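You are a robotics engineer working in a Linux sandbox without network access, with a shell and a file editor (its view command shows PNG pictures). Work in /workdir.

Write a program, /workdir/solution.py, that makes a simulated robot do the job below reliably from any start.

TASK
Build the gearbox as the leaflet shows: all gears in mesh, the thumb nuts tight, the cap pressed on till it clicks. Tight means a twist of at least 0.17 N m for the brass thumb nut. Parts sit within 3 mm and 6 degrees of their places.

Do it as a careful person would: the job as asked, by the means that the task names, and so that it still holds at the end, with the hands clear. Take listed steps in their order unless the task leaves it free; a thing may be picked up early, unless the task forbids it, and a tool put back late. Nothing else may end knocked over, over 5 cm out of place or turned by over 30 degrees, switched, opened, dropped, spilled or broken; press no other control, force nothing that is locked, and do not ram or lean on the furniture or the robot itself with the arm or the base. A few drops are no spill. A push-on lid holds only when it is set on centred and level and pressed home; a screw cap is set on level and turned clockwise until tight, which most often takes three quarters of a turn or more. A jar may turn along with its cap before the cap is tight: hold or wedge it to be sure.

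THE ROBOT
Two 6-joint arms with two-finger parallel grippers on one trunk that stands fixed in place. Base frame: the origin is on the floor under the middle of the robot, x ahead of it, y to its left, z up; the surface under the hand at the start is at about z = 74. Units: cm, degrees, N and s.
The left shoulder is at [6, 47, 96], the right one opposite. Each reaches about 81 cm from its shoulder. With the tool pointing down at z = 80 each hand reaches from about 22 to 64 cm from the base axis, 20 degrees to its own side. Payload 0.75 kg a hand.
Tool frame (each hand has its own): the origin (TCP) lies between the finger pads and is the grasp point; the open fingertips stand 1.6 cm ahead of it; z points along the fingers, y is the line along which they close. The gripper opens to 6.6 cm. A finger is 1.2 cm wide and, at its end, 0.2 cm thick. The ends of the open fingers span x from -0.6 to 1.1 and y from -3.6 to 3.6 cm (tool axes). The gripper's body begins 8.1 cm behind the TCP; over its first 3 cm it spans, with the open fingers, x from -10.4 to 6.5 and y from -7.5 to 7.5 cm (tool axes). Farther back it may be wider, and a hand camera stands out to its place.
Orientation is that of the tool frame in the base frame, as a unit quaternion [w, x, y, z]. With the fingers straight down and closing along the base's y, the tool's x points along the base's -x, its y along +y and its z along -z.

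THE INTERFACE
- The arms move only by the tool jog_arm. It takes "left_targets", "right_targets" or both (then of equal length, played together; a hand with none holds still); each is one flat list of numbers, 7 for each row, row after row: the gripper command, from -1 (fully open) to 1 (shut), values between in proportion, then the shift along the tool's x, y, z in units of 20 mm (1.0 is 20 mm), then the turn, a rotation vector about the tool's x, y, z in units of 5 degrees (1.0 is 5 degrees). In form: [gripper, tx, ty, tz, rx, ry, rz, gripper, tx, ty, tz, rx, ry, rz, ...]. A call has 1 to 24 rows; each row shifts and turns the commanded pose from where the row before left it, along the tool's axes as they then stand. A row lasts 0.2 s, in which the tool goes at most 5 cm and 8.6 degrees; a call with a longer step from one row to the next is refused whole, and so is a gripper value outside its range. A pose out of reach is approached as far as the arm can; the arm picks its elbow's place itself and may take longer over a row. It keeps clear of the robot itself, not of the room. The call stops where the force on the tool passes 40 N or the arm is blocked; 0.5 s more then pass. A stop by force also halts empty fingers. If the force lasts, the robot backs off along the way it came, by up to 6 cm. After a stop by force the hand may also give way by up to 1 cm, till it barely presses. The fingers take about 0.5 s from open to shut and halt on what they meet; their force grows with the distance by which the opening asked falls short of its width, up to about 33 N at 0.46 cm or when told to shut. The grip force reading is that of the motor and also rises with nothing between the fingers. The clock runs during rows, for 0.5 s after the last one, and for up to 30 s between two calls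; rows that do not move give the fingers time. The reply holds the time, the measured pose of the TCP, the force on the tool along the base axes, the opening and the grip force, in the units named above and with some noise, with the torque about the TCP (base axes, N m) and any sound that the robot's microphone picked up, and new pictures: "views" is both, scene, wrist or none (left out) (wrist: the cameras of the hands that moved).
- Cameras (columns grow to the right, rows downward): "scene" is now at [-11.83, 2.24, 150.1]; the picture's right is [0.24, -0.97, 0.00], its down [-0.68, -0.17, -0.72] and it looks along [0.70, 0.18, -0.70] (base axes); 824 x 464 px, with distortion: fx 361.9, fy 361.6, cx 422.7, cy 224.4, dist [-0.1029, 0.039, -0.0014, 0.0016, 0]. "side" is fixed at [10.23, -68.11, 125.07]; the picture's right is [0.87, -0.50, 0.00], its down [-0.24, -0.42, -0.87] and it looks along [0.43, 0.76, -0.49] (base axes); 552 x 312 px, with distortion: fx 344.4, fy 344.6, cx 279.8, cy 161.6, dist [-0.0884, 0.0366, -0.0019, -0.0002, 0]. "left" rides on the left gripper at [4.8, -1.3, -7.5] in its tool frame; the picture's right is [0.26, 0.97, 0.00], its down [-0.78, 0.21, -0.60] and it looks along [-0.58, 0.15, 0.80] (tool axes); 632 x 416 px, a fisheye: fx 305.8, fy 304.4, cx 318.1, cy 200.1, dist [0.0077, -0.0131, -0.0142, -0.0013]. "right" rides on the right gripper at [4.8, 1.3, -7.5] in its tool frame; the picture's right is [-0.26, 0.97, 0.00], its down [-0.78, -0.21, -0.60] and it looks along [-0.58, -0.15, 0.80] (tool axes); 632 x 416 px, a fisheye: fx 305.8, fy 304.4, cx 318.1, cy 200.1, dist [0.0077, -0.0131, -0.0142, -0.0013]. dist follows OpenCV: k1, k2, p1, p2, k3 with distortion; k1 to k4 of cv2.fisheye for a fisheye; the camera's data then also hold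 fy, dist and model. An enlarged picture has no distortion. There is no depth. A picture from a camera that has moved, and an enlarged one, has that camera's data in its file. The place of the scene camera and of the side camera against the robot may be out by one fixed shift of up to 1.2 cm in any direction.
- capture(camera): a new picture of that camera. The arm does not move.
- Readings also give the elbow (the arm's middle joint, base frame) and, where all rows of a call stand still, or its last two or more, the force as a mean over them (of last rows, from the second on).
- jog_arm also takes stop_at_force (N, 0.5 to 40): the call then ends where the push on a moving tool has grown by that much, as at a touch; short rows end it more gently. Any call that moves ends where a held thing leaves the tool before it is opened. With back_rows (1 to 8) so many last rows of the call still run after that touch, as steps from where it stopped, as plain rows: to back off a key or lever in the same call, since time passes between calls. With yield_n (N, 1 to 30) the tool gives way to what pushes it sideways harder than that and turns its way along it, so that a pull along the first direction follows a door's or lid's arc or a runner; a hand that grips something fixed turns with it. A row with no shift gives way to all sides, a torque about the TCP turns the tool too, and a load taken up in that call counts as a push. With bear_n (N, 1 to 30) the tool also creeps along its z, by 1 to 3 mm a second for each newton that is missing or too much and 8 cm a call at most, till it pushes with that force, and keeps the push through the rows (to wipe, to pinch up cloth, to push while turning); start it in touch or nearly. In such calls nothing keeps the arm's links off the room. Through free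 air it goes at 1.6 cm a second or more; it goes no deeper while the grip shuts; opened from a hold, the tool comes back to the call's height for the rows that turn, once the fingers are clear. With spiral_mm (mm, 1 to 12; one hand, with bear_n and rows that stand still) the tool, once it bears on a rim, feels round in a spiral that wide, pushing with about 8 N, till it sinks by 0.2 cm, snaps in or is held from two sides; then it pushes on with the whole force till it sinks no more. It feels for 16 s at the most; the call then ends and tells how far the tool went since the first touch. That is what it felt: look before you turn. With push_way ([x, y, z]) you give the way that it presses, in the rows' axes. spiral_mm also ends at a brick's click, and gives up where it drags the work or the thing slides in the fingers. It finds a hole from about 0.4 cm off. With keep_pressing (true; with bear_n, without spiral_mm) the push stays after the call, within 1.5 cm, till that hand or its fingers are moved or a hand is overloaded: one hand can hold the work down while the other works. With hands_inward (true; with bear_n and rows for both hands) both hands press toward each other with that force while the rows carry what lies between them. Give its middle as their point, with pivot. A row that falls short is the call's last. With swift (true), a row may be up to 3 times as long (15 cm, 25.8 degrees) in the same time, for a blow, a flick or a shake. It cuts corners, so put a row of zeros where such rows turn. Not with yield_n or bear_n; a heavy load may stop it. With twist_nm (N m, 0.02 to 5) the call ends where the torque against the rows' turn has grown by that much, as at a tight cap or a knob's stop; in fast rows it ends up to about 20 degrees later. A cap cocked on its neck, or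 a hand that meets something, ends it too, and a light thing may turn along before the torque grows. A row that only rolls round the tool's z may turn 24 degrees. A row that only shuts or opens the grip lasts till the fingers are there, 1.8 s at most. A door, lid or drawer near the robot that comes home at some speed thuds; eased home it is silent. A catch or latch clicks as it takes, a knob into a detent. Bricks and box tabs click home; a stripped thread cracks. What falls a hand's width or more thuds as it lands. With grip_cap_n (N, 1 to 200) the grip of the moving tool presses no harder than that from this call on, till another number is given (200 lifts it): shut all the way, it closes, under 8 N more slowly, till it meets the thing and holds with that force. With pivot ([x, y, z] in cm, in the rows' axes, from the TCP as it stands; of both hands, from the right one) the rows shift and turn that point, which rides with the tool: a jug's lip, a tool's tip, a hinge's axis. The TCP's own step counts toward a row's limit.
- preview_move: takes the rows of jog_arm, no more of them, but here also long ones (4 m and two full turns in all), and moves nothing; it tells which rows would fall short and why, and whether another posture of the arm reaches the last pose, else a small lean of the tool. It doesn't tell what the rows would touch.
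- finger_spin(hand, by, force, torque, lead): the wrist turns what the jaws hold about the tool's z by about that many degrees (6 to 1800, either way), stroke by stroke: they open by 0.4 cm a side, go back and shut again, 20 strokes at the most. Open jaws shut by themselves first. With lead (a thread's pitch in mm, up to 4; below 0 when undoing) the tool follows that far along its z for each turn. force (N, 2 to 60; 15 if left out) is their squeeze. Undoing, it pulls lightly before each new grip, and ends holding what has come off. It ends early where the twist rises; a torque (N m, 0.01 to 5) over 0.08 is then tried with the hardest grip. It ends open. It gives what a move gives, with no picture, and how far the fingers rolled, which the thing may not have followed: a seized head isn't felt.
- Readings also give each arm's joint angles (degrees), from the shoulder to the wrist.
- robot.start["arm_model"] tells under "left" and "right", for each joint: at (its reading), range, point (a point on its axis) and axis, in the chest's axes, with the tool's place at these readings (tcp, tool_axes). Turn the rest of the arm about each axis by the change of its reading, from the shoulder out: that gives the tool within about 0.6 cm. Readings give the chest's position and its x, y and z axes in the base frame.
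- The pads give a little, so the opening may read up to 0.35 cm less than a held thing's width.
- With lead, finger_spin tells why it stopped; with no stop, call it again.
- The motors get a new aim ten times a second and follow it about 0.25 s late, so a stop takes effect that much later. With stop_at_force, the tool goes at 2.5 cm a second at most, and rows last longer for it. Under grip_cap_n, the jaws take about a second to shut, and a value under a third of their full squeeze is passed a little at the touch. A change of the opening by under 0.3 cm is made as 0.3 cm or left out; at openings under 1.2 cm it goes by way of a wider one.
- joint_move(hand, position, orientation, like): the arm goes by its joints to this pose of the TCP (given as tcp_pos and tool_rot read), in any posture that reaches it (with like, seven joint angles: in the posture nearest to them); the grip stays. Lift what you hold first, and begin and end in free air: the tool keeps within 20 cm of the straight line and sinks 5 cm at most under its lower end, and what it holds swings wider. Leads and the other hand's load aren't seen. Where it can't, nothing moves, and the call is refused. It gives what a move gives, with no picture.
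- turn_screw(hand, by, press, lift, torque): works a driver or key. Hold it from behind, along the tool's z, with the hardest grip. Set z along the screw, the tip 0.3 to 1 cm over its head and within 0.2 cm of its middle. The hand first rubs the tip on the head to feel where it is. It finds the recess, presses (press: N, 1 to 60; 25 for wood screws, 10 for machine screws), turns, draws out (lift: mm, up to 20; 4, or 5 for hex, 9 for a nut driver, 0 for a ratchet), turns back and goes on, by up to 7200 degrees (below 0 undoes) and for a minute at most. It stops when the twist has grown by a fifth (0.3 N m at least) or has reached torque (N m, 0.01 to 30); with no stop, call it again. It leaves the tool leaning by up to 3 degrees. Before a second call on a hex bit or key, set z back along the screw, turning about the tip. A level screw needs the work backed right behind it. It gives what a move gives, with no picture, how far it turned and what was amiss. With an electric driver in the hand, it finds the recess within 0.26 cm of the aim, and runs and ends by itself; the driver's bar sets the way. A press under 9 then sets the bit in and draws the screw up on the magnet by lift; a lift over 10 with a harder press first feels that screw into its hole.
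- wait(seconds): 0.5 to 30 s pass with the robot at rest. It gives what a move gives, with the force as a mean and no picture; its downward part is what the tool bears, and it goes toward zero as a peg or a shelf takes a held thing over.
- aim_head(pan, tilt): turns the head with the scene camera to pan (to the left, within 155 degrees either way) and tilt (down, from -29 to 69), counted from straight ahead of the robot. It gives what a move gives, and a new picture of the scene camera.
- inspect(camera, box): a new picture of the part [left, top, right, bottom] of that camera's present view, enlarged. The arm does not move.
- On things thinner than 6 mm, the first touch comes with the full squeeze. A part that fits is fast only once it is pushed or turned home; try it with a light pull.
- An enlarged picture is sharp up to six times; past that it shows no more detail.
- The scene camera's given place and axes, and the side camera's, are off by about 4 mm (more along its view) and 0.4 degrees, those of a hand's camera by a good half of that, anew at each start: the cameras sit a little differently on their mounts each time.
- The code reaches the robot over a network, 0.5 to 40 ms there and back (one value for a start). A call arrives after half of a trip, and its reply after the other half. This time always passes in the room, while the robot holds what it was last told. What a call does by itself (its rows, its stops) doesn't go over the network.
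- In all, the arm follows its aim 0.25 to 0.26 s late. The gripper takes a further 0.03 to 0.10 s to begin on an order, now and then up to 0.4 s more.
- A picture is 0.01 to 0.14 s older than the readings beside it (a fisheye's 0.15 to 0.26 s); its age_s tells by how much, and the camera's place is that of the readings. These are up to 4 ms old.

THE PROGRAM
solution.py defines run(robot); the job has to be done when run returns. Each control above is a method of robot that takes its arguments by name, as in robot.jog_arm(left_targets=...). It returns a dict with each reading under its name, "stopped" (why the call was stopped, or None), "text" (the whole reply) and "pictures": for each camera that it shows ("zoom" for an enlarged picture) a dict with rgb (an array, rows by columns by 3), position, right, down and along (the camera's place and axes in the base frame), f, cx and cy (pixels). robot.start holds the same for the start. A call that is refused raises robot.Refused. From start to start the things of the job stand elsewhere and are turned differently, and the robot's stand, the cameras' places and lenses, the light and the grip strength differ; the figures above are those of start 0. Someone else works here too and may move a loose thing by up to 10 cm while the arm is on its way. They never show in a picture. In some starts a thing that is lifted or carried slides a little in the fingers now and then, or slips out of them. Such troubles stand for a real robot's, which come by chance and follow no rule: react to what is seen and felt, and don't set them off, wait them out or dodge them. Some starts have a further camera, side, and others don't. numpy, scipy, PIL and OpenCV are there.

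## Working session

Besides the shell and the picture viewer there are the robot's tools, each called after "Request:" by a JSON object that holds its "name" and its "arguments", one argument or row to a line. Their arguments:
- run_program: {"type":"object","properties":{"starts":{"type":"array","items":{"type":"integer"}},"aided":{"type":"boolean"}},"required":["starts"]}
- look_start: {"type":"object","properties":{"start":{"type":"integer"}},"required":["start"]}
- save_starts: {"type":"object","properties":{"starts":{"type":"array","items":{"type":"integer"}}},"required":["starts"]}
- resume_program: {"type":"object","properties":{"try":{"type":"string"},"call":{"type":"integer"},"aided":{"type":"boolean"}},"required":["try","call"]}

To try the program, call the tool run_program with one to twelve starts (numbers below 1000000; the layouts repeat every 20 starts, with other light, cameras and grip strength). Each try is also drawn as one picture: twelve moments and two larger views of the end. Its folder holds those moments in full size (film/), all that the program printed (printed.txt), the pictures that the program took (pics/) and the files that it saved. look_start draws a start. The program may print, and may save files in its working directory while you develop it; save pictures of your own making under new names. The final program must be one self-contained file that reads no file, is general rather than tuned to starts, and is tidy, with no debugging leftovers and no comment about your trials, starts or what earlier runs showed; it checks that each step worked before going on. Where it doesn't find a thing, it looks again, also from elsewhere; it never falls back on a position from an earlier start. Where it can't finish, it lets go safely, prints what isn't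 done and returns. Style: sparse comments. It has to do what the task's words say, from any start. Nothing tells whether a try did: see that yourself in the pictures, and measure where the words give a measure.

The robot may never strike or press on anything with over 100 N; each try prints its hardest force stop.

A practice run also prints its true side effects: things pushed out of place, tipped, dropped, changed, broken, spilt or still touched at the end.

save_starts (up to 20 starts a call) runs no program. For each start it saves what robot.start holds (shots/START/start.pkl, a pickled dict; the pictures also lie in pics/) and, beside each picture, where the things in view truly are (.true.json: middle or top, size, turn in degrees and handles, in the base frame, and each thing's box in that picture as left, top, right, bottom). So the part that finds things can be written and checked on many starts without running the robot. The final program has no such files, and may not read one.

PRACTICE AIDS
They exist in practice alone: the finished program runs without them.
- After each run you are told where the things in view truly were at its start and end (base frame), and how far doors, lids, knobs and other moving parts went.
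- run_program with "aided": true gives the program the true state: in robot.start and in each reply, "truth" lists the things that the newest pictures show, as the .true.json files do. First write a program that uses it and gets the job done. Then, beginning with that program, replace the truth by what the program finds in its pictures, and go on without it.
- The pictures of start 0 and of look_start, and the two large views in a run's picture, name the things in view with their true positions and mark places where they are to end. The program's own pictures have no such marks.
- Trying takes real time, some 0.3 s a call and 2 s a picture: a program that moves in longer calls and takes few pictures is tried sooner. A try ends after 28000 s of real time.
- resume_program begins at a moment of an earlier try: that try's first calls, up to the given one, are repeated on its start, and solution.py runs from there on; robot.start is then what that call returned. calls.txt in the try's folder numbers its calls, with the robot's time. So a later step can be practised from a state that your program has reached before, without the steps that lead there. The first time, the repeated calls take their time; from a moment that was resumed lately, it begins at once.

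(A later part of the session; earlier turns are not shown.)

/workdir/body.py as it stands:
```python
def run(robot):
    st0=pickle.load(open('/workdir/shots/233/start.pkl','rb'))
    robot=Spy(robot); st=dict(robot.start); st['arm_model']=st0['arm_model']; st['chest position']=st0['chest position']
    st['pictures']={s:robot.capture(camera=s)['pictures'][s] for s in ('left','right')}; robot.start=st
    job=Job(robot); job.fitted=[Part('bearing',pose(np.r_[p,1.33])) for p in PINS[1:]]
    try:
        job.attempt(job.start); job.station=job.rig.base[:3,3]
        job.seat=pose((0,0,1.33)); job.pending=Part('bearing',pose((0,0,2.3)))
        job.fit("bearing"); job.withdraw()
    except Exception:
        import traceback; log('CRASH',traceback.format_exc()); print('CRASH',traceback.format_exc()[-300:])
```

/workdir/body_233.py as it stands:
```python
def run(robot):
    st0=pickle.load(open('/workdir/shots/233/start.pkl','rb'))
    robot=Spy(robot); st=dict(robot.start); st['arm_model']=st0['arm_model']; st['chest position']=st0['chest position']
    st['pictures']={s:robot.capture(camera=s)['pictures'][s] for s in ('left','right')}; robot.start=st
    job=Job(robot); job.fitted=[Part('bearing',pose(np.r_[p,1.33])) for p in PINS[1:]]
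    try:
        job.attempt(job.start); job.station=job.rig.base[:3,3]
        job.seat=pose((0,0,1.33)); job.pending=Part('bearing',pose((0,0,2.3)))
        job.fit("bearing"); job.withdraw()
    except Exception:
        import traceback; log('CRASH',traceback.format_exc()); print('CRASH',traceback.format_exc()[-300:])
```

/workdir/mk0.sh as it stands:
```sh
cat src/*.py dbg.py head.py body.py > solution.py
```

```bash
cd /workdir; cat src/g_bench.py
```

```text
COUNTS = dict(ring=1, cover=1, sun=1, crank=1, planet=3, bearing=4, cap=1, nut=3)
WIDTHS = dict(bearing=2.2, ring=1.43, planet=2.2, sun=1.9, cover=1.58, nut=2.35, crank=2.6, cap=2.0)
PINCH = np.array([0.3, 0, TIP])
TABLE, PEDESTAL = 74.0, 1.2
HEAD_AIMS = ((0, 55), (14, 50), (-14, 50))
LEANS = (0, 7, 14, 20, 25, 30)
PLATFORM = np.array([(x, y, z + 4 * (abs(y) > 38)) for y in np.arange(-60, 60, 1.5)
                     for x, z in ((17.6, 79), (17.6, 81), (17.6, 83.4), (15.6, 83.4), (13, 83.4), (10, 83.4))])
Plan = namedtuple('Plan', 'cost arm hand width target')


def grips(kind):
    """Where the fingertips may take a part, as poses in its frame; they close along y."""
    if kind == 'ring':
        return [pose(5.885 * heading(a) + 0.45 * Z, yaw=a + side) for a in range(5, 360, 10) for side in (90, -90)]
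    if kind == 'cover':
        return [pose(2.5 * heading(a) + 1.3 * Z, yaw=a + side) for a in (0, 120, 240) for side in (0, 180)]
    if kind == 'crank':
        return [pose(0.15 * Z, yaw=side + a) for side in (0, 180) for a in (0, 15, -15)]
    height = dict(bearing=0.05, planet=1.35, sun=3.4, nut=0.25, cap=0.25)[kind]
    return [pose(height * Z, yaw=a) for a in range(0, 360, 15)]


def holds(kind):
    """The grips of a part, each with its width and a surcharge; the crank's knob serves where its hub is hemmed in."""
    knob = [(T, 1.48, 4) for T in turns(pose((5, 0, 1.9)), 0) if kind == 'crank']
    return [(grip, WIDTHS[kind], 0) for grip in grips(kind)] + knob


def depth(shape, grip):
    """How far the fingertips come down beside a part on their last, slanting stretch."""
    near = np.linalg.norm(shape.points[:, :2] - grip[:2, 3], axis=1) < 1.5
    return min(shape.points[near, 2].max() - grip[2, 3], 1.8)


def hand_on(grip, lean):
    return grip @ pose(0.4 * abs(np.sin(np.radians(lean))) * Z, tool_down(0, lean)) @ pose(-PINCH)


def hand_across(point, yaw, lean):
    """The tool's pose for holding a fallen part with the fingertips a little past `point`."""
    return pose(point, tool_down(yaw, lean)) @ pose(0.45 * Z - PINCH)


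def tool_yaw(T):
    return bearing_of(T[:3, 1]) - 90


def turns(T, period):
    return [T @ pose(yaw=a) for a in range(0, 360, period or 15)]


def effort(distance):
    """Roughly how awkward it is to work that far from a shoulder."""
    return (np.maximum(distance - 52, 0) / 8) ** 2 + np.maximum(distance - 63, 0) ** 2 / 2


def cheapest(option):
    return option[0]


def outside(outline, points):
    """How far points lie outside the convex hull of an outline, seen from above."""
    sides = ConvexHull(outline[:, :2]).equations
    return (points[:, :2] @ sides[:, :2].T + sides[:, 2]).max(1)


class Part:
    """A part and its pose: on the table while loose, on the base once fitted."""

    def __init__(self, kind, T):
        self.kind, self.T, self.origin, self.shape = kind, T, T, SHAPES[kind]

    @property
    def place(self):
        return self.T[:3, 3]

    @property
    def middle(self):
        return apply(self.T, self.shape.middle + Z * self.shape.height / 2)

    @property
    def points(self):
        return apply(self.T, self.shape.points[::3])

    @property
    def propped(self):
        return 5 < tilt_of(self.T) < 45


class Bench:
    """What lies where, and how the arms get about, look, take and let go."""

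    def __init__(self, robot):
        self.robot = robot
        self.arms = [Arm(robot, 'left'), Arm(robot, 'right')]
        self.arms[0].partner, self.arms[1].partner = self.arms[::-1]
        self.loose, self.fitted, self.shunned, self.dropped = [], [], [], set()
        self.clutter = self.strip = np.zeros((0, 3))
        self.rig = self.busy = self.top = self.load = self.pending = self.seat = self.head_error = self.errand = None

    @property
    def table(self):
        return self.rig.base[2, 3]

    @property
    def assembly(self):
        return alone('base') + [(part.shape, part.T) for part in self.fitted]

    @property
    def landmarks(self):
        """The assembly, with only those edges that keep their places on the base."""
        return alone('base') + [(LANDMARKS[part.kind], part.T) for part in self.fitted]

    def of_kind(self, kind):
        return [part for part in self.fitted if part.kind == kind]

    def on_table(self, kind):
        return [part for part in self.loose if part.kind == kind]

    def missing(self, kind):
        return len(self.of_kind(kind) + self.on_table(kind)) < COUNTS[kind]

    def tilts(self, kind):
        """The ways, other than upright, in which parts of a kind may lie by now."""
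        return TOPPLES[kind].tilts if kind in self.dropped and kind in TOPPLES else ()

    def assembly_points(self):
        return np.vstack([apply(self.rig.base @ T, shape.points[::2]) for shape, T in self.assembly])

    def surroundings(self, skip=None):
        return np.vstack([PLATFORM, self.clutter] + [part.points for part in self.loose if part is not skip])

    def obstacles(self, skip=None):
        pending = [apply(self.rig.base, self.pending.points)] if self.pending and not skip else []
        return np.vstack([self.assembly_points(), self.surroundings(skip)] + pending)

    def rest_pose(self, arm):
        return pose((20, np.sign(arm.chain.shoulder[1]) * 40, 105), tool_down(0))

    def use(self, arm):
        """Clears the other arm out of the way."""
        if self.busy not in (None, arm):
            self.travel(self.busy, self.rest_pose(self.busy))
        self.busy = arm

    def start(self):
        """Finds the base, learns the errors of both arms on it and surveys the table."""
        for arm in self.arms:
            arm.jump(self.rest_pose(arm))
        self.busy = None
        for aim in HEAD_AIMS:
            view = panorama(self.robot, *aim)
            found = Chart(view, TABLE).find('base', 1)
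            if found:
                break
        else:
            raise Setback('the base is not to be seen')
        self.rig = Rig(self.arms, found[0])
        for arm in self.arms:
            self.calibrate(arm)
        self.use(None)
        view = panorama(self.robot, *aim)
        self.head_error = self.rig.base @ inv(self.find_base(view).T)
        self.survey(view)

    def calibrate(self, arm):
        self.use(arm)
        arm.grip, middle, seen = -0.3, self.rig.base[:3, 3] + Z, 0
        azimuth = arm.azimuth(middle)
        for turn, lean in [(0, 25), (35, 24), (-35, 24), (0, 6)] * 2:
            poses = [pose(middle - back * heading(azimuth + 0.6 * turn) + 14 * Z, tool_down(azimuth + turn, lean))
                     for back in range(7, 30)]
            arm.move(min(poses, key=lambda T: arm.stretch(T) > 56))
            seen += self.rig.see_base(arm, arm.look(middle, 11), self.assembly) is not None
            if seen == 4:
                break
        else:
            raise Setback('the hand camera does not find the base')
        arm.open(2.4)
        self.rig.see_fingers(arm, arm.look(apply(arm.tool, (0.3, 0, 0.5)), 3.2))
        log('calibrated', arm.side, seen, round(self.rig.fit.support, 2), arm.error, self.rig.state[30:])  #dbg

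    def find_base(self, view):
        """Fits the base, with what is on it, to a picture of the head camera."""
        base, sigma = self.rig.base, [1, 1, 1 if self.head_error is None else 0.1, 0.3, 0.3, 5]

        def around(T, turn, reach):
            guesses = [T @ pose(yaw=a) for a in range(-turn, turn + 1, 3)]
            return view.crop(T[:3, 3], 12 + reach).locate(self.assembly, guesses, reach, sigma, level=True, keep=6)

        near, far = around(base, 3, 2.5), around(base, 60, 12)
        if max(near.support, far.support) < 0.45:
            far = best_of(around(pose((x, y, 0)) @ base, 90, 8) for x in (-13, 0, 13) for y in (-26, -13, 0, 13, 26))
        if far.support > near.support + 0.05:
            far = best_of([far, around(far.T, 180, 2.5)])
        log(' find_base', near.support, far.support, difference(near.T, base), difference(far.T, base))  #dbg
        return far if far.support > near.support + 0.05 else near

    def survey(self, view=None, aim=HEAD_AIMS[0], sought=None):
        """Finds the base and all that lies loose on the table, looking harder for the kind that is `sought`."""
        if view is None:
            self.use(None)
            view = panorama(self.robot, *aim)
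        view.T = self.head_error @ view.T
        fit = self.find_base(view)
        moved = difference(fit.T, self.rig.base)
        if fit.support > 0.3 and (norm(moved[:2]) > 0.7 or abs(moved[5]) > 2):
            self.rig.state[30:] += moved[[0, 1, 2, 5]] * (1, 1, 0, 1)
            self.rig.loosen(0.5, 2)
        chart, self.loose = Chart(view, self.table), []
        taken = [(self.rig.base[:3, 3], 7.5)]
        for kind, count in COUNTS.items():
            count -= len(self.of_kind(kind))
            for T in chart.find(kind, count, PEDESTAL * (kind == 'bearing'), taken, self.tilts(kind)) if count else []:
                self.loose.append(Part(kind, T))
                taken.append((T[:3, 3], min(SHAPES[kind].radius, 2) + 0.5))
        if sought and self.missing(sought):
            taken[1:] = [(part.place, 3.0 if part.kind == sought else 1.0) for part in self.loose]
            fit = chart.seek(sought, taken, chart.raster([chart.cells[self.top]], 5))
            self.loose += [Part(sought, settled(fit.T))] if fit.support > 0.6 else []
        known = [self.assembly_points()] + [part.points for part in self.loose]
        stand = [np.r_[p, self.table] for part in self.loose if part.kind == 'bearing' for p in circle(2.3, part.place, 8)]
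        if len(stand) > len(self.strip):
            self.strip = np.array(stand)
        if self.top is None:
            self.top = chart.raster([np.vstack(known)], 0)
        area = chart.raster([np.vstack([chart.cells[self.top] + (0, y) for y in (0, 22)])], 1)
        self.clutter = chart.clutter(known + [self.strip], area)
        self.chart = chart
        log('survey', [(p.kind, p.place[:2].round(1).tolist()) for p in self.loose])  #dbg

    def clearance(self, T, solids, points):
        near = points[np.abs(points[:, :2] - T[:2, 3]).max(1) < 20]
        P = apply(inv(T), near[near[:, 2] > min(apply(T, s.corners)[:, 2].min() for s in solids) - 0.05])
        return min(solid.distance(P).min() for solid in solids) if len(P) else 9.0

    def strain(self, arm, T, gap, points):
        """How awkward a pose of the tool is: far out, twisted, close to things or like one that has just failed."""
        stretch = arm.stretch(T)
        if stretch > 59 or abs(wrap(tool_yaw(T) - arm.azimuth(T[:3, 3]))) > 140:
            return np.inf
        swivel, bend, roll = arm.chain.wrist(T)
        if swivel > 75 or bend < 13 or roll > 150:
            return np.inf
        room = self.clearance(T, hand_solids(round(gap, 1)), points)
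        posture = max(stretch - 53, 0) ** 2 / 8 + (max(25 - bend, 0) / 8) ** 2 + (swivel / 90) ** 2 + 0.3 * (roll / 90) ** 2
        failed = sum(max(1.6 - norm(rotvec(inv(T) @ S)) / 25, 0) for other, S in self.shunned
                     if other is arm and norm(S[:3, 3] - T[:3, 3]) < 6.5)
        return posture + failed + 0.3 * max(1.5 - room, 0) + 8 * max(0.45 - room, 0) + 25 * max(0.12 - room, 0)

    def plan(self, part, targets):
        """The least awkward way to take a part and to bring it to one of the target poses."""
        points, known = self.obstacles(part), {}

        def strain(arm, T, gap):
            key = (arm.side, gap, np.rint(T * 50 + 0.123).astype(int).tobytes())
            if key not in known:
                known[key] = self.strain(arm, T, gap, points)
            return known[key]

        best = Plan(np.inf, None, None, None, None)
        for arm, lean, (grip, width, surcharge) in product(self.arms, LEANS, holds(part.kind)):
            hand = hand_on(grip, lean)
            first = surcharge + 0.6 * (lean / 20) ** 2 + strain(arm, part.T @ hand, width + 1.3)
            first += 4 * max(depth(part.shape, grip) * abs(arm.slope(part.place) @ (part.T @ hand)[:3, 1]) - 0.65, 0)
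            for target in targets if first < best.cost else []:
                cost = first + strain(arm, target @ hand, width + 0.7)
                if cost < best.cost:
                    best = Plan(cost, arm, hand, width, target)
        return best

    def travel(self, arm, goal):
        """Up, across and down to `goal`, no higher than needed."""
        start, points, self.errand = arm.tool, self.obstacles(self.load), (arm, goal)
        solids = hand_solids(round(max(arm.gap, 3.3 * (1 - arm.grip)), 1))
        if self.load:
            edges = self.load.shape.points
            solids = solids + [Solid(apply(arm.held, np.vstack([edges, edges * (1, 1, 0)])[::3]))]
        a, b = (wrap(tool_yaw(T) - arm.azimuth(T[:3, 3])) for T in (start, goal))
        swing = b - a + wrap(arm.azimuth(goal[:3, 3]) - arm.azimuth(start[:3, 3]))
        untwisted = pose(goal[:3, 3], rot(-swing * Z) @ goal[:3, :3])
        way = []
        for share in np.linspace(0, 1, 4 * int(max(norm(goal[:3, 3] - start[:3, 3]) / 3.4, abs(swing) / 7.2)) + 5):
            T = between(start, untwisted, share)
            way.append(pose(T[:3, 3], rot(share * swing * Z) @ T[:3, :3]))
        for level in min(start[2, 3], goal[2, 3]) + np.arange(0, 30, 1.0):
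            raised = [pose(max(level - T[2, 3], 0) * Z) @ T for T in way]
            if all(self.clearance(pose(-1.4 * Z) @ T, solids, points) > 0.9 for T in raised[::-1]):
                break
        log(' travel', arm.side, goal[:3, 3], 'level', round(level, 1))  #dbg
        arm.move(raised[0], *raised[::4], goal)

    def see_base(self, arm, others=()):
        self.rig.loosen(0.3, 1.5)
        view = arm.look(self.rig.base[:3, 3] + 2.5 * Z, 7.5)
        before = self.rig.base  #dbg
        support = self.rig.see_base(arm, view, self.landmarks, others)
        log(' base', support, difference(self.rig.base, before)[[0, 1, 5]])  #dbg
        snap('base', view, self.landmarks, self.rig.base, others)  #dbg
        if support is None:
            raise Setback('the base is not where it was')
        return view

    def spot(self, arm, part):
        """Measures a loose part with the hand camera."""
        shape, period = part.shape, PERIODS[part.kind]
        view = arm.look(apply(part.T, shape.middle + Z * shape.height / 2), max(shape.radius, shape.height / 2) + 1.6)
        guesses = [part.T @ pose(yaw=a) for a in (np.arange(-12, 13, 2) if period else [0])]
        if part.kind == 'bearing':
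            head = self.chart.view
            guesses = [pose(head.on_level(head.project(part.place), self.table + foot)) for foot in (0, PEDESTAL)]
        sigma = [0.5, 0.5, 0.15, 0.3, 0.3, 4 if period else 0.01]
        if part.propped:
            swings = [pose(part.place, rot(swing)) @ pose(-part.place) for swing in product(*[range(-12, 13, 4)] * 2, [0])]
            guesses, sigma[2:5] = [swing @ T for swing in swings for T in guesses[::2]], (0.4, 4, 4)
        fit = view.locate(alone(part.kind), guesses, 1.5, sigma, level=True, keep=12 if part.propped else 4)
        log(' spot', part.kind, round(fit.support, 2), difference(fit.T, part.T))  #dbg
        snap('spot', view, alone(part.kind), fit.T)  #dbg
        if fit.support < 0.4:
            raise Setback(f'the {part.kind} is not where it was')
        part.T = settled(fit.T)

    def take(self, arm, goal, width, height=1.1):
        """Brings the tool down to `goal` and closes the fingers on something that wide."""
        for _ in range(2):
            arm.line_up(goal, PINCH, 0.09, height)
            if -0.3 < arm.dip(goal, PINCH, 0.2, -0.05) < 0.4:
                break
        if arm.over(goal, PINCH) > 0.4:
            raise Setback('the fingers do not get down')
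        arm.shut()
        log(' gap', arm.gap, (apply(arm.tool, PINCH) - apply(goal, PINCH)) * 10)  #dbg
        if not -0.5 < arm.gap - width < 0.35:
            raise Setback('the fingers missed')

    def pick(self, part, plan):
        arm, width = plan.arm, plan.width
        log('PICK', part.kind, part.place, 'cost', plan.cost, arm.side, 'lean', tilt_of(-plan.hand), 'stretch', arm.stretch(part.T @ plan.hand), arm.stretch(plan.target @ plan.hand))  #dbg
        self.use(arm)
        roomy = self.clearance(part.T @ plan.hand, hand_solids(round(width + 2.2, 1)), self.obstacles(part)) > 0.6
        arm.grip = 1 - (width + (2.2 if roomy else 1.3)) / 3.3
        self.travel(arm, pose(4.5 * Z) @ part.T @ plan.hand)
        self.spot(arm, part)
        self.take(arm, part.T @ plan.hand, width, np.clip(part.shape.layers[0].z1 + 0.5, 1.2, 1.9))
        self.grasped(plan, part)
        arm.move(pose(2.5 * Z) @ arm.tool, pace=1.5)

    def grasped(self, plan, part):
        plan.arm.held = inv(plan.arm.tool) @ part.T
        plan.arm.held[1, 3] = inv(plan.hand)[1, 3]
        self.load = part

    def in_hand(self, arm):
        """Measures how the load sits in the fingers."""
        kind, shape = self.load.kind, self.load.shape
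        middle = apply(arm.tool @ arm.held, shape.middle + Z * shape.height / 2)
        view = arm.look(middle, max(shape.radius, shape.height / 2) + 0.8)
        swings = [(0, a, 0) for a in (-8, -4, 0, 4, 8)] + [(a, 0, 0) for a in (-6, -3, 3, 6)]
        guesses = [arm.tool @ pose(PINCH, rot(swing)) @ pose(-PINCH) @ arm.held for swing in swings]
        guesses += [arm.tool @ arm.held @ pose(yaw=a) for a in (-12, -8, -4, 4, 8, 12) if PERIODS[kind]]
        sigma = [0.2, 0.2, 0.15, 3, 3, 4 if PERIODS[kind] else 0.01]
        fit = view.locate(alone(kind), guesses, 0.6, sigma, keep=5)
        if fit.support < 0.47:
            swings = self.rig.random.normal(size=(300, 3)) * (4, 14, 6)
            guesses = [arm.tool @ pose(PINCH, rot(swing)) @ pose(-PINCH) @ arm.held for swing in swings]
            other = view.locate(alone(kind), guesses, 1.2, np.multiply(sigma, 2), keep=15)
            fit = other if other.support > fit.support + 0.04 else fit
        log(' hand', kind, round(fit.support, 2), arm.gap, difference(inv(arm.tool) @ fit.T, arm.held))  #dbg
        snap('hand', view, alone(kind), fit.T)  #dbg
        if fit.support < 0.35:
            raise Setback(f'the {kind} has slipped')
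        turn = yaw_of(inv(arm.tool @ arm.held) @ fit.T)
        arm.held = inv(arm.tool) @ fit.T @ pose(yaw=wrap(turn, PERIODS[kind] or 1) - turn)

    def release(self, arm):
        self.load = None
        arm.relax()
        arm.open(arm.gap + 1.0)
        arm.rise(4.5)

    def put_down(self, arm, T, leeway=np.inf):
        """Sets the load down at T, unless it meets something more than `leeway` above the table."""
        part = self.load
        self.travel(arm, pose(2 * Z) @ T @ inv(arm.held))
        with suppress(Setback):
            self.in_hand(arm)
        if tilt_of(arm.tool @ arm.held) > 6:
            arm.move(pose(2 * Z) @ T @ inv(arm.held), pace=1.5)
        short = arm.lower(pose(-0.1 * Z) @ T @ inv(arm.held), arm.held[:3, 3], 6, 0.6, np.inf)
        log(' put down', part.kind, short)  #dbg
        if short > leeway:
            self.clutter = np.vstack([self.clutter, Part(part.kind, T).points])
            raise Setback(f'something lies where the {part.kind} was to go')
        rest = arm.tool @ arm.held
        part.T = pose(np.r_[rest[:2, 3], self.table], yaw=yaw_of(rest))
        self.release(arm)

    def free_spots(self, part, goal, keep_off=(), count=5):
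        """Bare places from which a part is easily brought to `goal`, the best first, as a cost and the poses that fit."""
        chart, shape, cells = self.chart, part.shape, self.chart.cells.reshape(-1, 2)
        room = cKDTree(np.vstack([self.obstacles(part), self.strip])[:, :2]).query(cells, distance_upper_bound=5)[0]
        room = np.min([room] + [outside(outline, cells) for outline in keep_off], 0).reshape(chart.SIZE)
        usable = cv2.erode(np.uint8(chart.bare), np.ones((5, 5), np.uint8))
        usable &= cv2.dilate(np.uint8(self.top), np.ones((25, 25), np.uint8))
        room = np.where(usable, room, 0)
        spots = chart.cells[::4, ::4][room[::4, ::4] > 1.2]
        ways = [pose(yaw=yaw_of(part.T) + a) @ pose(-shape.middle) for a in range(0, 360, 15)]
        outline = shape.points[ConvexHull(shape.points[:, :2]).vertices] - shape.middle
        area = np.vstack([outline * k for k in (0.35, 0.7, 1)]) + shape.middle
        rooms = np.array([chart.at(room, spots[:, None] + apply(T, area)[:, :2]).min(1) for T in ways])
        there = np.min([effort(np.maximum(arm.distance(spots), arm.distance(part.place))) for arm in self.arms], 0)
        onward = np.min([effort(np.maximum(arm.distance(spots), arm.distance(goal))) for arm in self.arms], 0)
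        cost = there + onward + np.maximum(4.5 - rooms.max(0), 0) ** 2 / 5 + np.maximum(28 - spots[:, 0], 0) / 4
        cost += np.linalg.norm(spots - part.place[:2], axis=1) / 40 + 1.0 * ~chart.at(self.top, spots)
        best, chosen = [], []
        for k in np.argsort(cost):
            if rooms[:, k].max() > 1.0 and len(best) < count and all(norm(spots[k] - other) > 3 for other in chosen):
                least, spot = max(1.0, min(rooms[:, k].max() - 1, 2.5)), pose(np.r_[spots[k], self.table])
                best.append((cost[k], [spot @ T for T, r in zip(ways, rooms[:, k]) if r > least]))
                chosen.append(spots[k])
        return best

    def relay(self, part, goal, keep_off=()):
        """Sets a part down where it is out of the way and in easy reach."""
        options = [(cost, self.plan(part, targets)) for cost, targets in self.free_spots(part, goal, keep_off)]
        cost, plan = min([(cost + plan.cost, plan) for cost, plan in options], key=cheapest, default=(np.inf, None))
        if cost > 30:
            return False
        log('RELAY', part.kind, plan.target[:2, 3], cost)  #dbg
        self.pick(part, plan)
        self.put_down(plan.arm, plan.target, 0.7)
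        return True

    def park(self, arm):
        """Sets the load down on the nearest bare place."""
        part, points = self.load, self.obstacles(self.load)
        origin, part.T = pose(np.r_[part.origin[:2, 3], self.table], yaw=yaw_of(part.origin)), arm.tool @ arm.held
        spots = self.free_spots(part, self.rig.base[:3, 3])
        spots.append((20 * (part.kind == 'bearing') + 2, turns(origin, PERIODS[part.kind])))
        cost, T = min([(cost + self.strain(arm, T @ inv(arm.held), arm.gap + 1, points), T)
                       for cost, targets in spots for T in targets], key=cheapest)
        if cost == np.inf:
            raise Setback(f'there is no place for the {part.kind}')
        self.put_down(arm, T)
        self.pending = None

    def see_fallen(self, arm, part, tilts, reach):
        """Measures how a part lies and gives its tilt."""
        lowest = apply(part.T, part.shape.corners)[:, 2].min()
        middle = np.r_[part.middle[:2], lowest if lowest > self.table + 0.8 else self.table]
        view = arm.look(middle + Z, 5.5)
        tilt, fit = view.locate_fallen(part.kind, middle, reach, tilts)
        log(' fallen', part.kind, view.fits, fit.T[:3, 3], tilt_of(fit.T))  #dbg
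        truth_near(part.kind, middle); snap('fallen_' + part.kind, view, [(FALLEN[part.kind], np.eye(4))], fit.T)  #dbg
        if fit.support < 0.33:
            raise Setback(f'the {part.kind} is not where it was')
        part.T = fit.T
        return tilt

    def hover(self, place, height, sides=(0, 40, -40)):
        """Brings a hand that high over a place on the table, turned to one of these sides, and gives its arm."""
        over, points = np.r_[place[:2], self.table + height], self.obstacles()
        options = []
        for arm, turn, lean in product(self.arms, sides, LEANS + (40,)):
            T = hand_on(pose(over, yaw=arm.azimuth(over) + turn), lean)
            options.append((self.strain(arm, T, 5, points) + (lean / 20) ** 2 + (arm is not self.busy), arm, T))
        cost, arm, T = min(options, key=cheapest)
        if cost > 30:
            raise Setback('no hand gets there to look')
        self.use(arm)
        arm.grip = -0.5
        self.travel(arm, T)
        return arm

    def waist(self, kind, T):
        point = apply(T, TOPPLES[kind].waist)
        return np.r_[point[:2], max(point[2], self.table + 0.75)]

    def plan_turn(self, part, tilt):
        """How to take a fallen part with the hand leaning one way and to set it down leaning the other."""
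        kind, points, gap = part.kind, self.obstacles(part), TOPPLES[part.kind].width + 1.3
        yaws = [bearing_of(part.T[:3, 2]) + 90 * np.sign(tilt)] if tilt % 180 else range(0, 360, 30)
        targets = [(cost, T) for cost, ways in self.free_spots(part, self.rig.base[:3, 3], count=12) for T in ways[::2]]
        options, waist = [], self.waist(kind, part.T)
        for arm, side in product(self.arms, (90, -90)):
            sense = -np.sign(tilt * side)
            takes = [(self.strain(arm, hand_across(waist, yaw + side, lean), gap, points), yaw + side, lean)
                     for yaw in yaws for lean in range(-35, 46, 10)]
            for last in (45, 35, 25) if sense > 0 else (-35, -25, -15):
                left = {lean: tilt + np.sign(side) * (last - lean) for _, _, lean in takes}
                first, yaw, lean = min([(c + abs(left[lean]) / 4, y, lean) for c, y, lean in takes], key=cheapest)
                for cost, T in targets if first < np.inf else []:
                    rest = pose(apply(T, part.shape.middle), T[:3, :3]) @ lying(kind, left[lean])
                    there = self.waist(kind, rest), yaw_of(T) + side
                    cost += first + self.strain(arm, hand_across(*there, last), gap, points)
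                    if abs(left[lean]) > 40 and cost < np.inf:
                        cost += min(self.strain(arm, hand_across(*there, 5 - 40 * sense), gap, points), 8)
                    options.append((cost, arm, yaw, lean, hand_across(*there, last)))
        return min(options, key=cheapest, default=[np.inf] * 5)

    def turn_over(self, part, tilt):
        cost, arm, yaw, lean, goal = self.plan_turn(part, tilt)
        if cost > 70:
            raise Setback(f'the {part.kind} cannot be set upright')
        log('TURN', part.kind, tilt, 'cost', cost, arm.side, 'yaw', yaw, 'lean', lean, 'to', tilt_of(-goal), goal[:3, 3], arm.chain.wrist(hand_across(self.waist(part.kind, part.T), yaw, lean)), arm.chain.wrist(goal))  #dbg
        kind, width = part.kind, TOPPLES[part.kind].width
        self.use(arm)
        arm.grip = 1 - (width + 1.8) / 3.3
        self.travel(arm, hand_across(self.waist(kind, part.T) + 4.5 * Z, yaw, lean))
        self.see_fallen(arm, part, [tilt], 1.2)
        self.take(arm, hand_across(self.waist(kind, part.T), yaw, lean), width, 1.9)
        arm.held, self.load, above = inv(arm.tool) @ part.T, part, self.waist(kind, part.T) + 5 * Z
        try:
            arm.move(hand_across(above, yaw, lean), hand_across(above, yaw, np.clip(lean, 0, 15)), pace=1.5)
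            self.travel(arm, pose(2.5 * Z) @ goal)
            arm.lower(pose(-0.1 * Z) @ goal, PINCH, 3, 0.6, np.inf)
        finally:
            part.T = arm.tool @ arm.held
            self.release(arm)

    def set_upright(self, part):
        """Makes sure that a part stands, if one of its kind has been dropped."""
        if part.propped or not self.tilts(part.kind):
            return
        for _ in range(6):
            tilt = self.see_fallen(self.hover(part.middle, 8.5), part, (0,) + self.tilts(part.kind), 3)
            if not tilt:
                part.T = part.origin = pose(part.place, yaw=yaw_of(part.T))
                return
            self.turn_over(part, tilt)
        raise Setback(f'the {part.kind} does not stand')

    def back_off(self, arm, carrying):
        with suppress(Setback):
            arm.relax()
        if arm is self.busy and not carrying and arm.grip > 0.9:
            with suppress(Setback):
                arm.open(arm.gap + 0.8)
        away = (arm is not self.busy) * 4 * heading(bearing_of(arm.tool[:3, 3] - self.rig.base[:3, 3]))
        for pace in (1.5, 4.5, 4.5) if arm.tool[2, 3] < self.table + 14 else ():
            with suppress(Setback):
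                arm.move(pose(max(pace - 0.2, 0) * Z) @ arm.tool, pose(6 * Z + away) @ arm.tool, pace=pace)
                break

    def withdraw(self):
        """Empties both hands and takes them away from the work, wherever they are."""
        for arm in sorted(self.arms, key=lambda arm: arm is self.busy):
            carrying = arm is self.busy and self.load is not None and arm.gap > WIDTHS[self.load.kind] / 2
            if arm is self.busy and self.load and not carrying:
                self.dropped.add(self.load.kind)
                self.load = None
            if self.rig and (carrying or norm(arm.tool[:3, 3] - self.rest_pose(arm)[:3, 3]) > 4):
                self.back_off(arm, carrying)
                if carrying:
                    self.park(arm)
                with suppress(Setback):
                    self.travel(arm, self.rest_pose(arm))
            arm.jump(self.rest_pose(arm))
        self.busy = None
```

View /workdir/runs/071_start233/s/0114_spot.jpg

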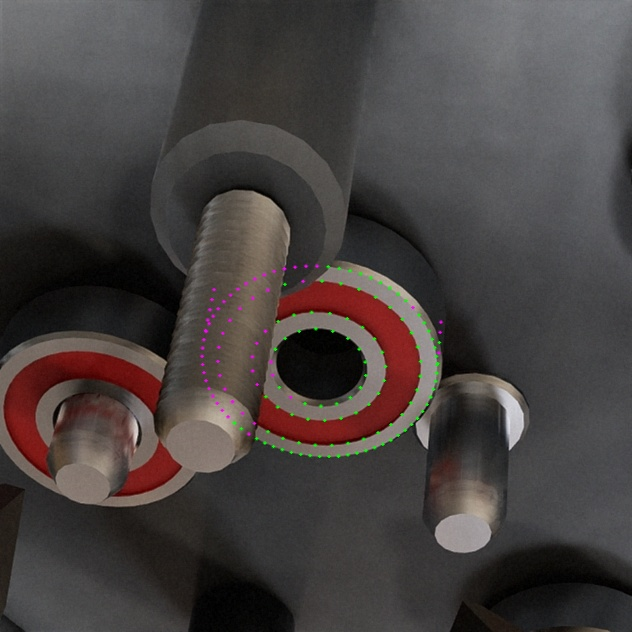

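```bash
cd /workdir; sed -i 's/job.fit("bearing"); job.withdraw()/job.attempt(job.fit,"bearing"); job.withdraw()/' body.py; cp body.py body_233.py; sh mk0.sh; tail -8 solution.py; sed -n 276,307p src/h_job.py
```

```text
    st['pictures']={s:robot.capture(camera=s)['pictures'][s] for s in ('left','right')}; robot.start=st
    job=Job(robot); job.fitted=[Part('bearing',pose(np.r_[p,1.33])) for p in PINS[1:]]
    try:
        job.attempt(job.start); job.station=job.rig.base[:3,3]
        job.seat=pose((0,0,1.33)); job.pending=Part('bearing',pose((0,0,2.3)))
        job.attempt(job.fit,"bearing"); job.withdraw()
    except Exception:
        import traceback; log('CRASH',traceback.format_exc()); print('CRASH',traceback.format_exc()[-300:])
        fitting, turned = FITTINGS[part.kind], pose(R=arm.tool[:3, :3])
        corner = leading_corner(turned)
        goal = pose(apply(self.rig.base @ seat, fitting.press_height * Z)) @ turned @ pose(-corner)
        lift = part.place[2] - seat[2, 3]
        arm.open(fitting.press_gap)
        self.travel(arm, pose(max(lift + 2.5, 4.5 * (part.kind == 'cover')) * Z) @ goal)
        arm.line_up(pose(lift * Z) @ goal, corner, 0.07)
        arm.dip(pose(lift * Z) @ goal, corner, 0.1, 0.05)
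        with suppress(Setback):
            if arm.lower(pose(-beyond * Z) @ goal, corner, 27, 0.15, 0.28) < 0.15 and self.heard == self.clicks:
                arm.push(goal, corner, 18)
        log(' pressed', (apply(arm.tool, corner) - apply(goal, corner)) * 10)  #dbg
        arm.relax()
        arm.rise(4.5)

    def check(self, arm, part, seat):
        """How far a part that has been let go stands above its seat; infinite if it is not there."""
        view, last = self.see_base(arm, [(part.shape, self.rig.base @ part.T)]), part.T
        part.T = seat.copy()
        support = self.measure(view, part, lifts=list(np.arange(0, FITTINGS[part.kind].entry + 0.2, 0.25)))
        truth(part.kind); log(' place', part.kind, part.place, tilt_of(part.T))  #dbg
        if support < 0.3:
            part.T = last
            return np.inf
        return part.place[2] - seat[2, 3]

    def way_in(self, helper, arm, stud):
        """How the free hand gets onto the ring: the cost, a pose outside, the pose there and the other's stroke."""
        options = []
        for spot in apply(self.rig.base, np.c_[repeated(polar(5.95, np.array([60, 80, 100, 120])), 3), np.full(12, 2.4)]):
            for way in helper.azimuth(spot) + np.arange(-75, 76, 15) if norm(spot - stud) > 6.5 else []:
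                for lean, roll in product((30, 38, 46, 54), range(-150, 151, 30)):
```

Request:
{"name": "resume_program", "arguments": {
  "try": "061_start233",
  "call": 672,
  "aided": true
}}

```text
start 233: the program ran to its end; ended at 1272 s after 478 calls; force stops 0; side effects: none; picture: runs/072_start233/film.png
truly, at the start (base frame, cm): gearbox base middle [53.1, 8.0, 76.9], turned -81.0 degrees; skate bearing middle [29.3, -3.8, 75.5], turned -90.0 degrees; skate bearing middle [29.3, -9.2, 75.5], turned -90.0 degrees; skate bearing middle [29.2, -14.6, 75.5], turned -90.0 degrees; skate bearing middle [29.2, -20.0, 75.5], turned -90.0 degrees; ring gear middle [52.8, 25.9, 74.6], turned -89.0 degrees; planet gear middle [31.8, 31.2, 75.1], turned -86.0 degrees; planet gear middle [54.9, 37.2, 75.1], turned -22.0 degrees; planet gear middle [32.5, 23.3, 75.1], turned 107.0 degrees; sun gear middle [42.2, 28.9, 77.6], turned -82.0 degrees; three-armed cover middle [55.0, -12.1, 75.1], turned 10.0 degrees; hand crank middle [33.5, 13.7, 75.7], turned -73.0 degrees; brass thumb nut middle [36.5, -1.6, 74.8], turned -99.0 degrees; brass thumb nut middle [44.4, -20.5, 74.8], turned -172.0 degrees; brass thumb nut middle [37.3, -7.9, 74.8], turned 51.0 degrees; shaft cap middle [39.4, 12.0, 74.7], turned -112.0 degrees
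truly, at the end (base frame, cm): gearbox base middle [40.6, 1.5, 76.9], turned -92.0 degrees; skate bearing middle [38.6, -3.0, 75.7], turned -152.0 degrees; skate bearing middle [38.8, 3.2, 75.7], turned -107.0 degrees; skate bearing middle [44.1, 0.0, 75.7], turned -107.0 degrees; skate bearing middle [40.5, 0.1, 75.7], turned 146.0 degrees; ring gear middle [52.8, 25.9, 74.6], turned -89.0 degrees; planet gear middle [31.8, 31.2, 75.1], turned -86.0 degrees; planet gear middle [54.9, 37.2, 75.1], turned -22.0 degrees; planet gear middle [32.5, 23.3, 75.1], turned 107.0 degrees; sun gear middle [42.2, 28.9, 77.6], turned -82.0 degrees; three-armed cover middle [55.0, -12.1, 75.1], turned 10.0 degrees; hand crank middle [33.5, 13.7, 75.7], turned -73.0 degrees; brass thumb nut middle [41.8, -13.2, 74.8], turned -117.0 degrees; brass thumb nut middle [44.4, -20.5, 74.8], turned -172.0 degrees; brass thumb nut middle [36.7, -17.3, 74.8], turned 52.0 degrees; shaft cap middle [40.1, 17.6, 74.7], turned -126.0 degrees
a bearing lies loose on the base
setback: the fingers missed
a bearing lies loose on the base
setback: the bearing is not where it was
a bearing lies loose on the base
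setback: the bearing is not where it was
a bearing lies loose on the base
setback: the fingers missed
```

```bash
cd /workdir; grep -vE "line |travel|stray" runs/072_start233/log.txt | cut -c1-200 | tail -90
```

```text
311 1091 survey [('ring', [53.3, 26.6]), ('cover', [55.2, -10.3]), ('sun', [42.6, 29.5]), ('crank', [33.3, 16.4]), ('planet', [55.3, 37.9]), ('cap', [40.5, 18.2]), ('nut', [37.3, -16.8]), ('nut', [42.
318 1096  find_base 0.81 0.81 [ 0.   -0.02 -0.    0.02  0.02  0.13] [ 0.   -0.02 -0.    0.02  0.02  0.13]
318 1096   seek bearing [34.  13.5] 0.41 0.34 [32.98 11.2  74.75] 36.64
318 1096   seek bearing [54.25 36.75] 0.05 0.45 [56.49 38.63 74.08] 1.98
318 1096 survey [('ring', [53.1, 26.5]), ('cover', [55.0, -10.3]), ('sun', [42.3, 29.5]), ('crank', [33.1, 16.3]), ('planet', [55.0, 37.9]), ('planet', [32.7, 23.8]), ('planet', [32.0, 31.7]), ('cap',
325 1103  find_base 0.8 0.8 [-0.11  0.03 -0.    0.03  0.02  0.22] [-0.11  0.03 -0.    0.04  0.02  0.23]
325 1103   seek bearing [33.75 13.75] 0.41 0.32 [31.79 14.07 74.76] 36.81
325 1103   seek bearing [54. 37.] 0.05 0.46 [56.34 38.6  74.08] 1.82
325 1103 survey [('ring', [52.9, 26.6]), ('cover', [54.9, -10.2]), ('sun', [42.3, 29.5]), ('crank', [33.0, 16.4]), ('planet', [54.9, 37.9]), ('planet', [32.6, 23.8]), ('planet', [31.9, 31.7]), ('cap',
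332 1109  find_base 0.81 0.81 [ 0.18  0.02  0.01  0.04 -0.04  0.09] [ 0.18  0.02  0.01  0.05 -0.04  0.12]
332 1109   seek bearing [34.25 13.75] 0.4 0.3 [32.1  14.04 74.78] 36.51
332 1109   seek bearing [33.25 22.25] 0.04 0.42 [33.87 24.26 74.32] 11.02
332 1109   seek bearing [33.75 25.25] 0.02 0.46 [33.71 24.51 74.31] 12.82
332 1109 survey [('ring', [53.3, 26.6]), ('cover', [55.2, -10.3]), ('sun', [42.6, 29.5]), ('crank', [33.3, 16.4]), ('planet', [55.3, 37.9]), ('cap', [40.5, 18.2]), ('nut', [42.4, -12.6]), ('nut', [37.
335 1119  base 0.72 [ 0.   -0.03  0.12]
335 1119   TRUE skate bearing [38.6, -3.3, 75.7] -154.0 tilt 0
335 1119   TRUE skate bearing [38.9, 2.9, 75.7] -108.0 tilt 1
335 1119   TRUE skate bearing [44.2, -0.5, 75.7] -108.0 tilt 0
335 1119   TRUE skate bearing [43.0, 1.4, 75.5] 93.0 tilt 0
338 1127  base 0.71 [-0.01 -0.   -0.  ]
342 1130   TRUE skate bearing [38.6, -3.3, 75.7] -154.0 tilt 0
342 1130   TRUE skate bearing [38.9, 2.9, 75.7] -108.0 tilt 1
342 1130   TRUE skate bearing [44.2, -0.5, 75.7] -108.0 tilt 0
342 1130   TRUE skate bearing [43.0, 1.4, 75.5] 93.0 tilt 0
342 1130 RELAY bearing [48. 13.] 3.96
342 1130 PICK bearing [43.27  2.01 75.09] cost 2.39 left lean 20.0 stretch 51.96 46.95
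346 1140  spot bearing 0.55 [-0.03 -0.16  0.03  0.05  0.06 -0.07]
350 1143  dip [-0.29 -1.33  1.42]
351 1144  gap 2.06 [ 0.06 -1.4   1.51]
355 1149  hand bearing 0.82 2.04 [-0.05  0.03 -0.03 -0.07 -0.22 -0.13]
356 1150    lower 0.0 [ 2.01 -3.42 21.87] [2.4, -2.3, 4.2]
357 1151    lower 0.0 [ 0.81 -2.7  18.44] [1.8, -1.9, 4.1]
358 1152    lower 0.0 [ 0.82 -2.21 15.21] [1.1, -2.0, 4.1]
359 1152    lower 0.0 [ 0.49 -1.99 11.42] [1.5, -0.3, 5.2]
360 1153    lower 0.0 [ 0.21 -2.17  7.78] [1.2, -2.0, 4.1]
361 1154    lower 0.0 [ 0.26 -1.73  4.54] [1.4, -2.1, 3.8]
362 1155    lower 0.0 [ 0.4  -1.72  1.76] [2.3, -1.8, 3.9]
363 1156    lower 0.0 [ 0.15 -2.13 -0.04] [3.6, -3.0, 3.0]
363 1156  put down bearing -0.0
374 1164  find_base 0.81 0.81 [-0.03  0.38 -0.    0.02  0.02  1.61] [-0.03  0.38 -0.    0.03  0.02  1.64]
374 1164 survey [('ring', [53.1, 26.5]), ('cover', [55.0, -10.3]), ('sun', [42.4, 29.5]), ('crank', [33.1, 16.3]), ('planet', [32.7, 23.8]), ('planet', [55.0, 37.9]), ('planet', [32.0, 31.7]), ('beari
374 1164 plan bearing 1.71
374 1164 PICK bearing [47.08 12.65 75.27] cost 1.71 left lean 14.0 stretch 48.58 54.24
377 1175  spot bearing 0.85 [ 0.97  0.22 -1.49  0.04  0.09 -0.  ]
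387 1182  dip [ 0.95 -0.06  1.67]
388 1184  gap 0.0 [ 0.94 -2.59  1.8 ]
388 1184 SETBACK the fingers missed
401 1194  find_base 0.81 0.81 [-0.03  0.37 -0.    0.02  0.01  1.63] [-0.03  0.37 -0.    0.02  0.01  1.6 ]
401 1194 survey [('ring', [53.1, 26.5]), ('cover', [55.0, -10.3]), ('sun', [42.4, 29.5]), ('crank', [33.1, 16.3]), ('planet', [32.7, 23.8]), ('planet', [55.0, 37.9]), ('planet', [32.0, 31.7]), ('beari
401 1194 plan bearing 1.79
401 1194 PICK bearing [42.72 16.94 75.27] cost 1.79 left lean 14.0 stretch 42.54 54.24
404 1204  spot bearing 0.88 [ 0.89  0.26 -1.48  0.02  0.09 -0.  ]
411 1209  dip [ 1.48 -0.71  1.48]
412 1210  gap 2.07 [ 1.26 -1.22  1.4 ]
416 1215  hand bearing 0.76 2.07 [-0.02  0.03 -0.05 -0.34 -0.45 -0.87]
418 1216  base 0.63 [-0.06  0.38  1.52]
430 1225  dip [-0.76  0.97 -1.1 ]
431 1226    lower 0.0 [ 0.96 -0.5   5.36] [-12.0, 16.8, 3.2]
432 1227    lower 0.0 [ 1.9  -0.61  4.76] [6.6, -8.1, 9.6]
433 1228    lower 3.0 [ 1.97 -0.55  2.44] [11.8, -14.6, 9.9]
434 1229    lower 3.0 [ 1.98 -0.65  1.01] [7.6, -11.6, 12.4]
435 1230    lower 3.0 [ 2.04 -0.64  0.66] [7.3, -11.4, 13.0]
437 1231  hand bearing 0.85 2.06 [ 0.05  0.   -0.21 -0.27  7.32  0.06]
437 1231  threaded bearing [ 0.1  -0.07  0.79]
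442 1235  base 0.61 [ 0.03 -0.02  0.03]
442 1235  measure bearing 0.69 [ 0.03 -0.02  0.88  3.83  6.61  0.01]
442 1235   TRUE skate bearing [38.6, -3.0, 75.7] -152.0 tilt 0 [75.3, 76.0]
442 1235   TRUE skate bearing [38.8, 3.2, 75.7] -107.0 tilt 1 [75.3, 76.0]
442 1235   TRUE skate bearing [44.1, 0.0, 75.7] -107.0 tilt 0 [75.3, 76.0]
442 1235   TRUE skate bearing [40.6, 0.0, 76.6] 145.0 tilt 7 [76.1, 77.1]
442 1235  place bearing [0.01 0.04 2.21] 7.64
458 1250  dip [-1.31  1.06  0.76]
459 1251    lower 0.0 [-0.27  0.37  8.86] [-12.4, 15.4, 2.6]
460 1252    lower 3.0 [0.38 0.02 8.62] [-8.8, 11.7, 4.3]
461 1253    lower 6.0 [ 0.49 -0.    8.35] [-2.3, 2.2, 8.7]
462 1254    lower 9.0 [ 0.27 -0.12  7.59] [-4.1, 4.5, 11.9]
463 1254    lower 12.0 [0.28 0.01 6.8 ] [2.1, -4.1, 16.9]
464 1255    lower 15.0 [-0.11  0.16  4.79] [5.8, -9.3, 19.3]
465 1256    lower 15.0 [-0.13  0.26  4.57] [-0.1, 0.2, 20.1]
466 1257    lower 18.0 [-0.16  0.05  2.87] [3.7, -6.9, 20.9]
467 1258    lower 18.0 [-0.28  0.13  2.64] [-1.2, 1.9, 22.0]
468 1259    lower 21.0 [-0.35  0.14  0.44] [-3.1, 3.0, 23.4]
469 1260  pressed [-0.16  0.17 -0.04]
473 1263  base 0.64 [ 0.    0.03 -0.05]
473 1263  measure bearing 0.78 [ 0.01  0.    0.03 -0.43 -0.44 -0.  ]
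473 1263   TRUE skate bearing [38.6, -3.0, 75.7] -152.0 tilt 0 [75.3, 76.0]
473 1263   TRUE skate bearing [38.8, 3.2, 75.7] -107.0 tilt 1 [75.3, 76.0]
473 1263   TRUE skate bearing [44.1, 0.0, 75.7] -107.0 tilt 0 [75.3, 76.0]
473 1263   TRUE skate bearing [40.5, 0.1, 75.7] 146.0 tilt 4 [75.3, 76.2]
473 1263  place bearing [-0.01  0.    1.36] 0.62
```

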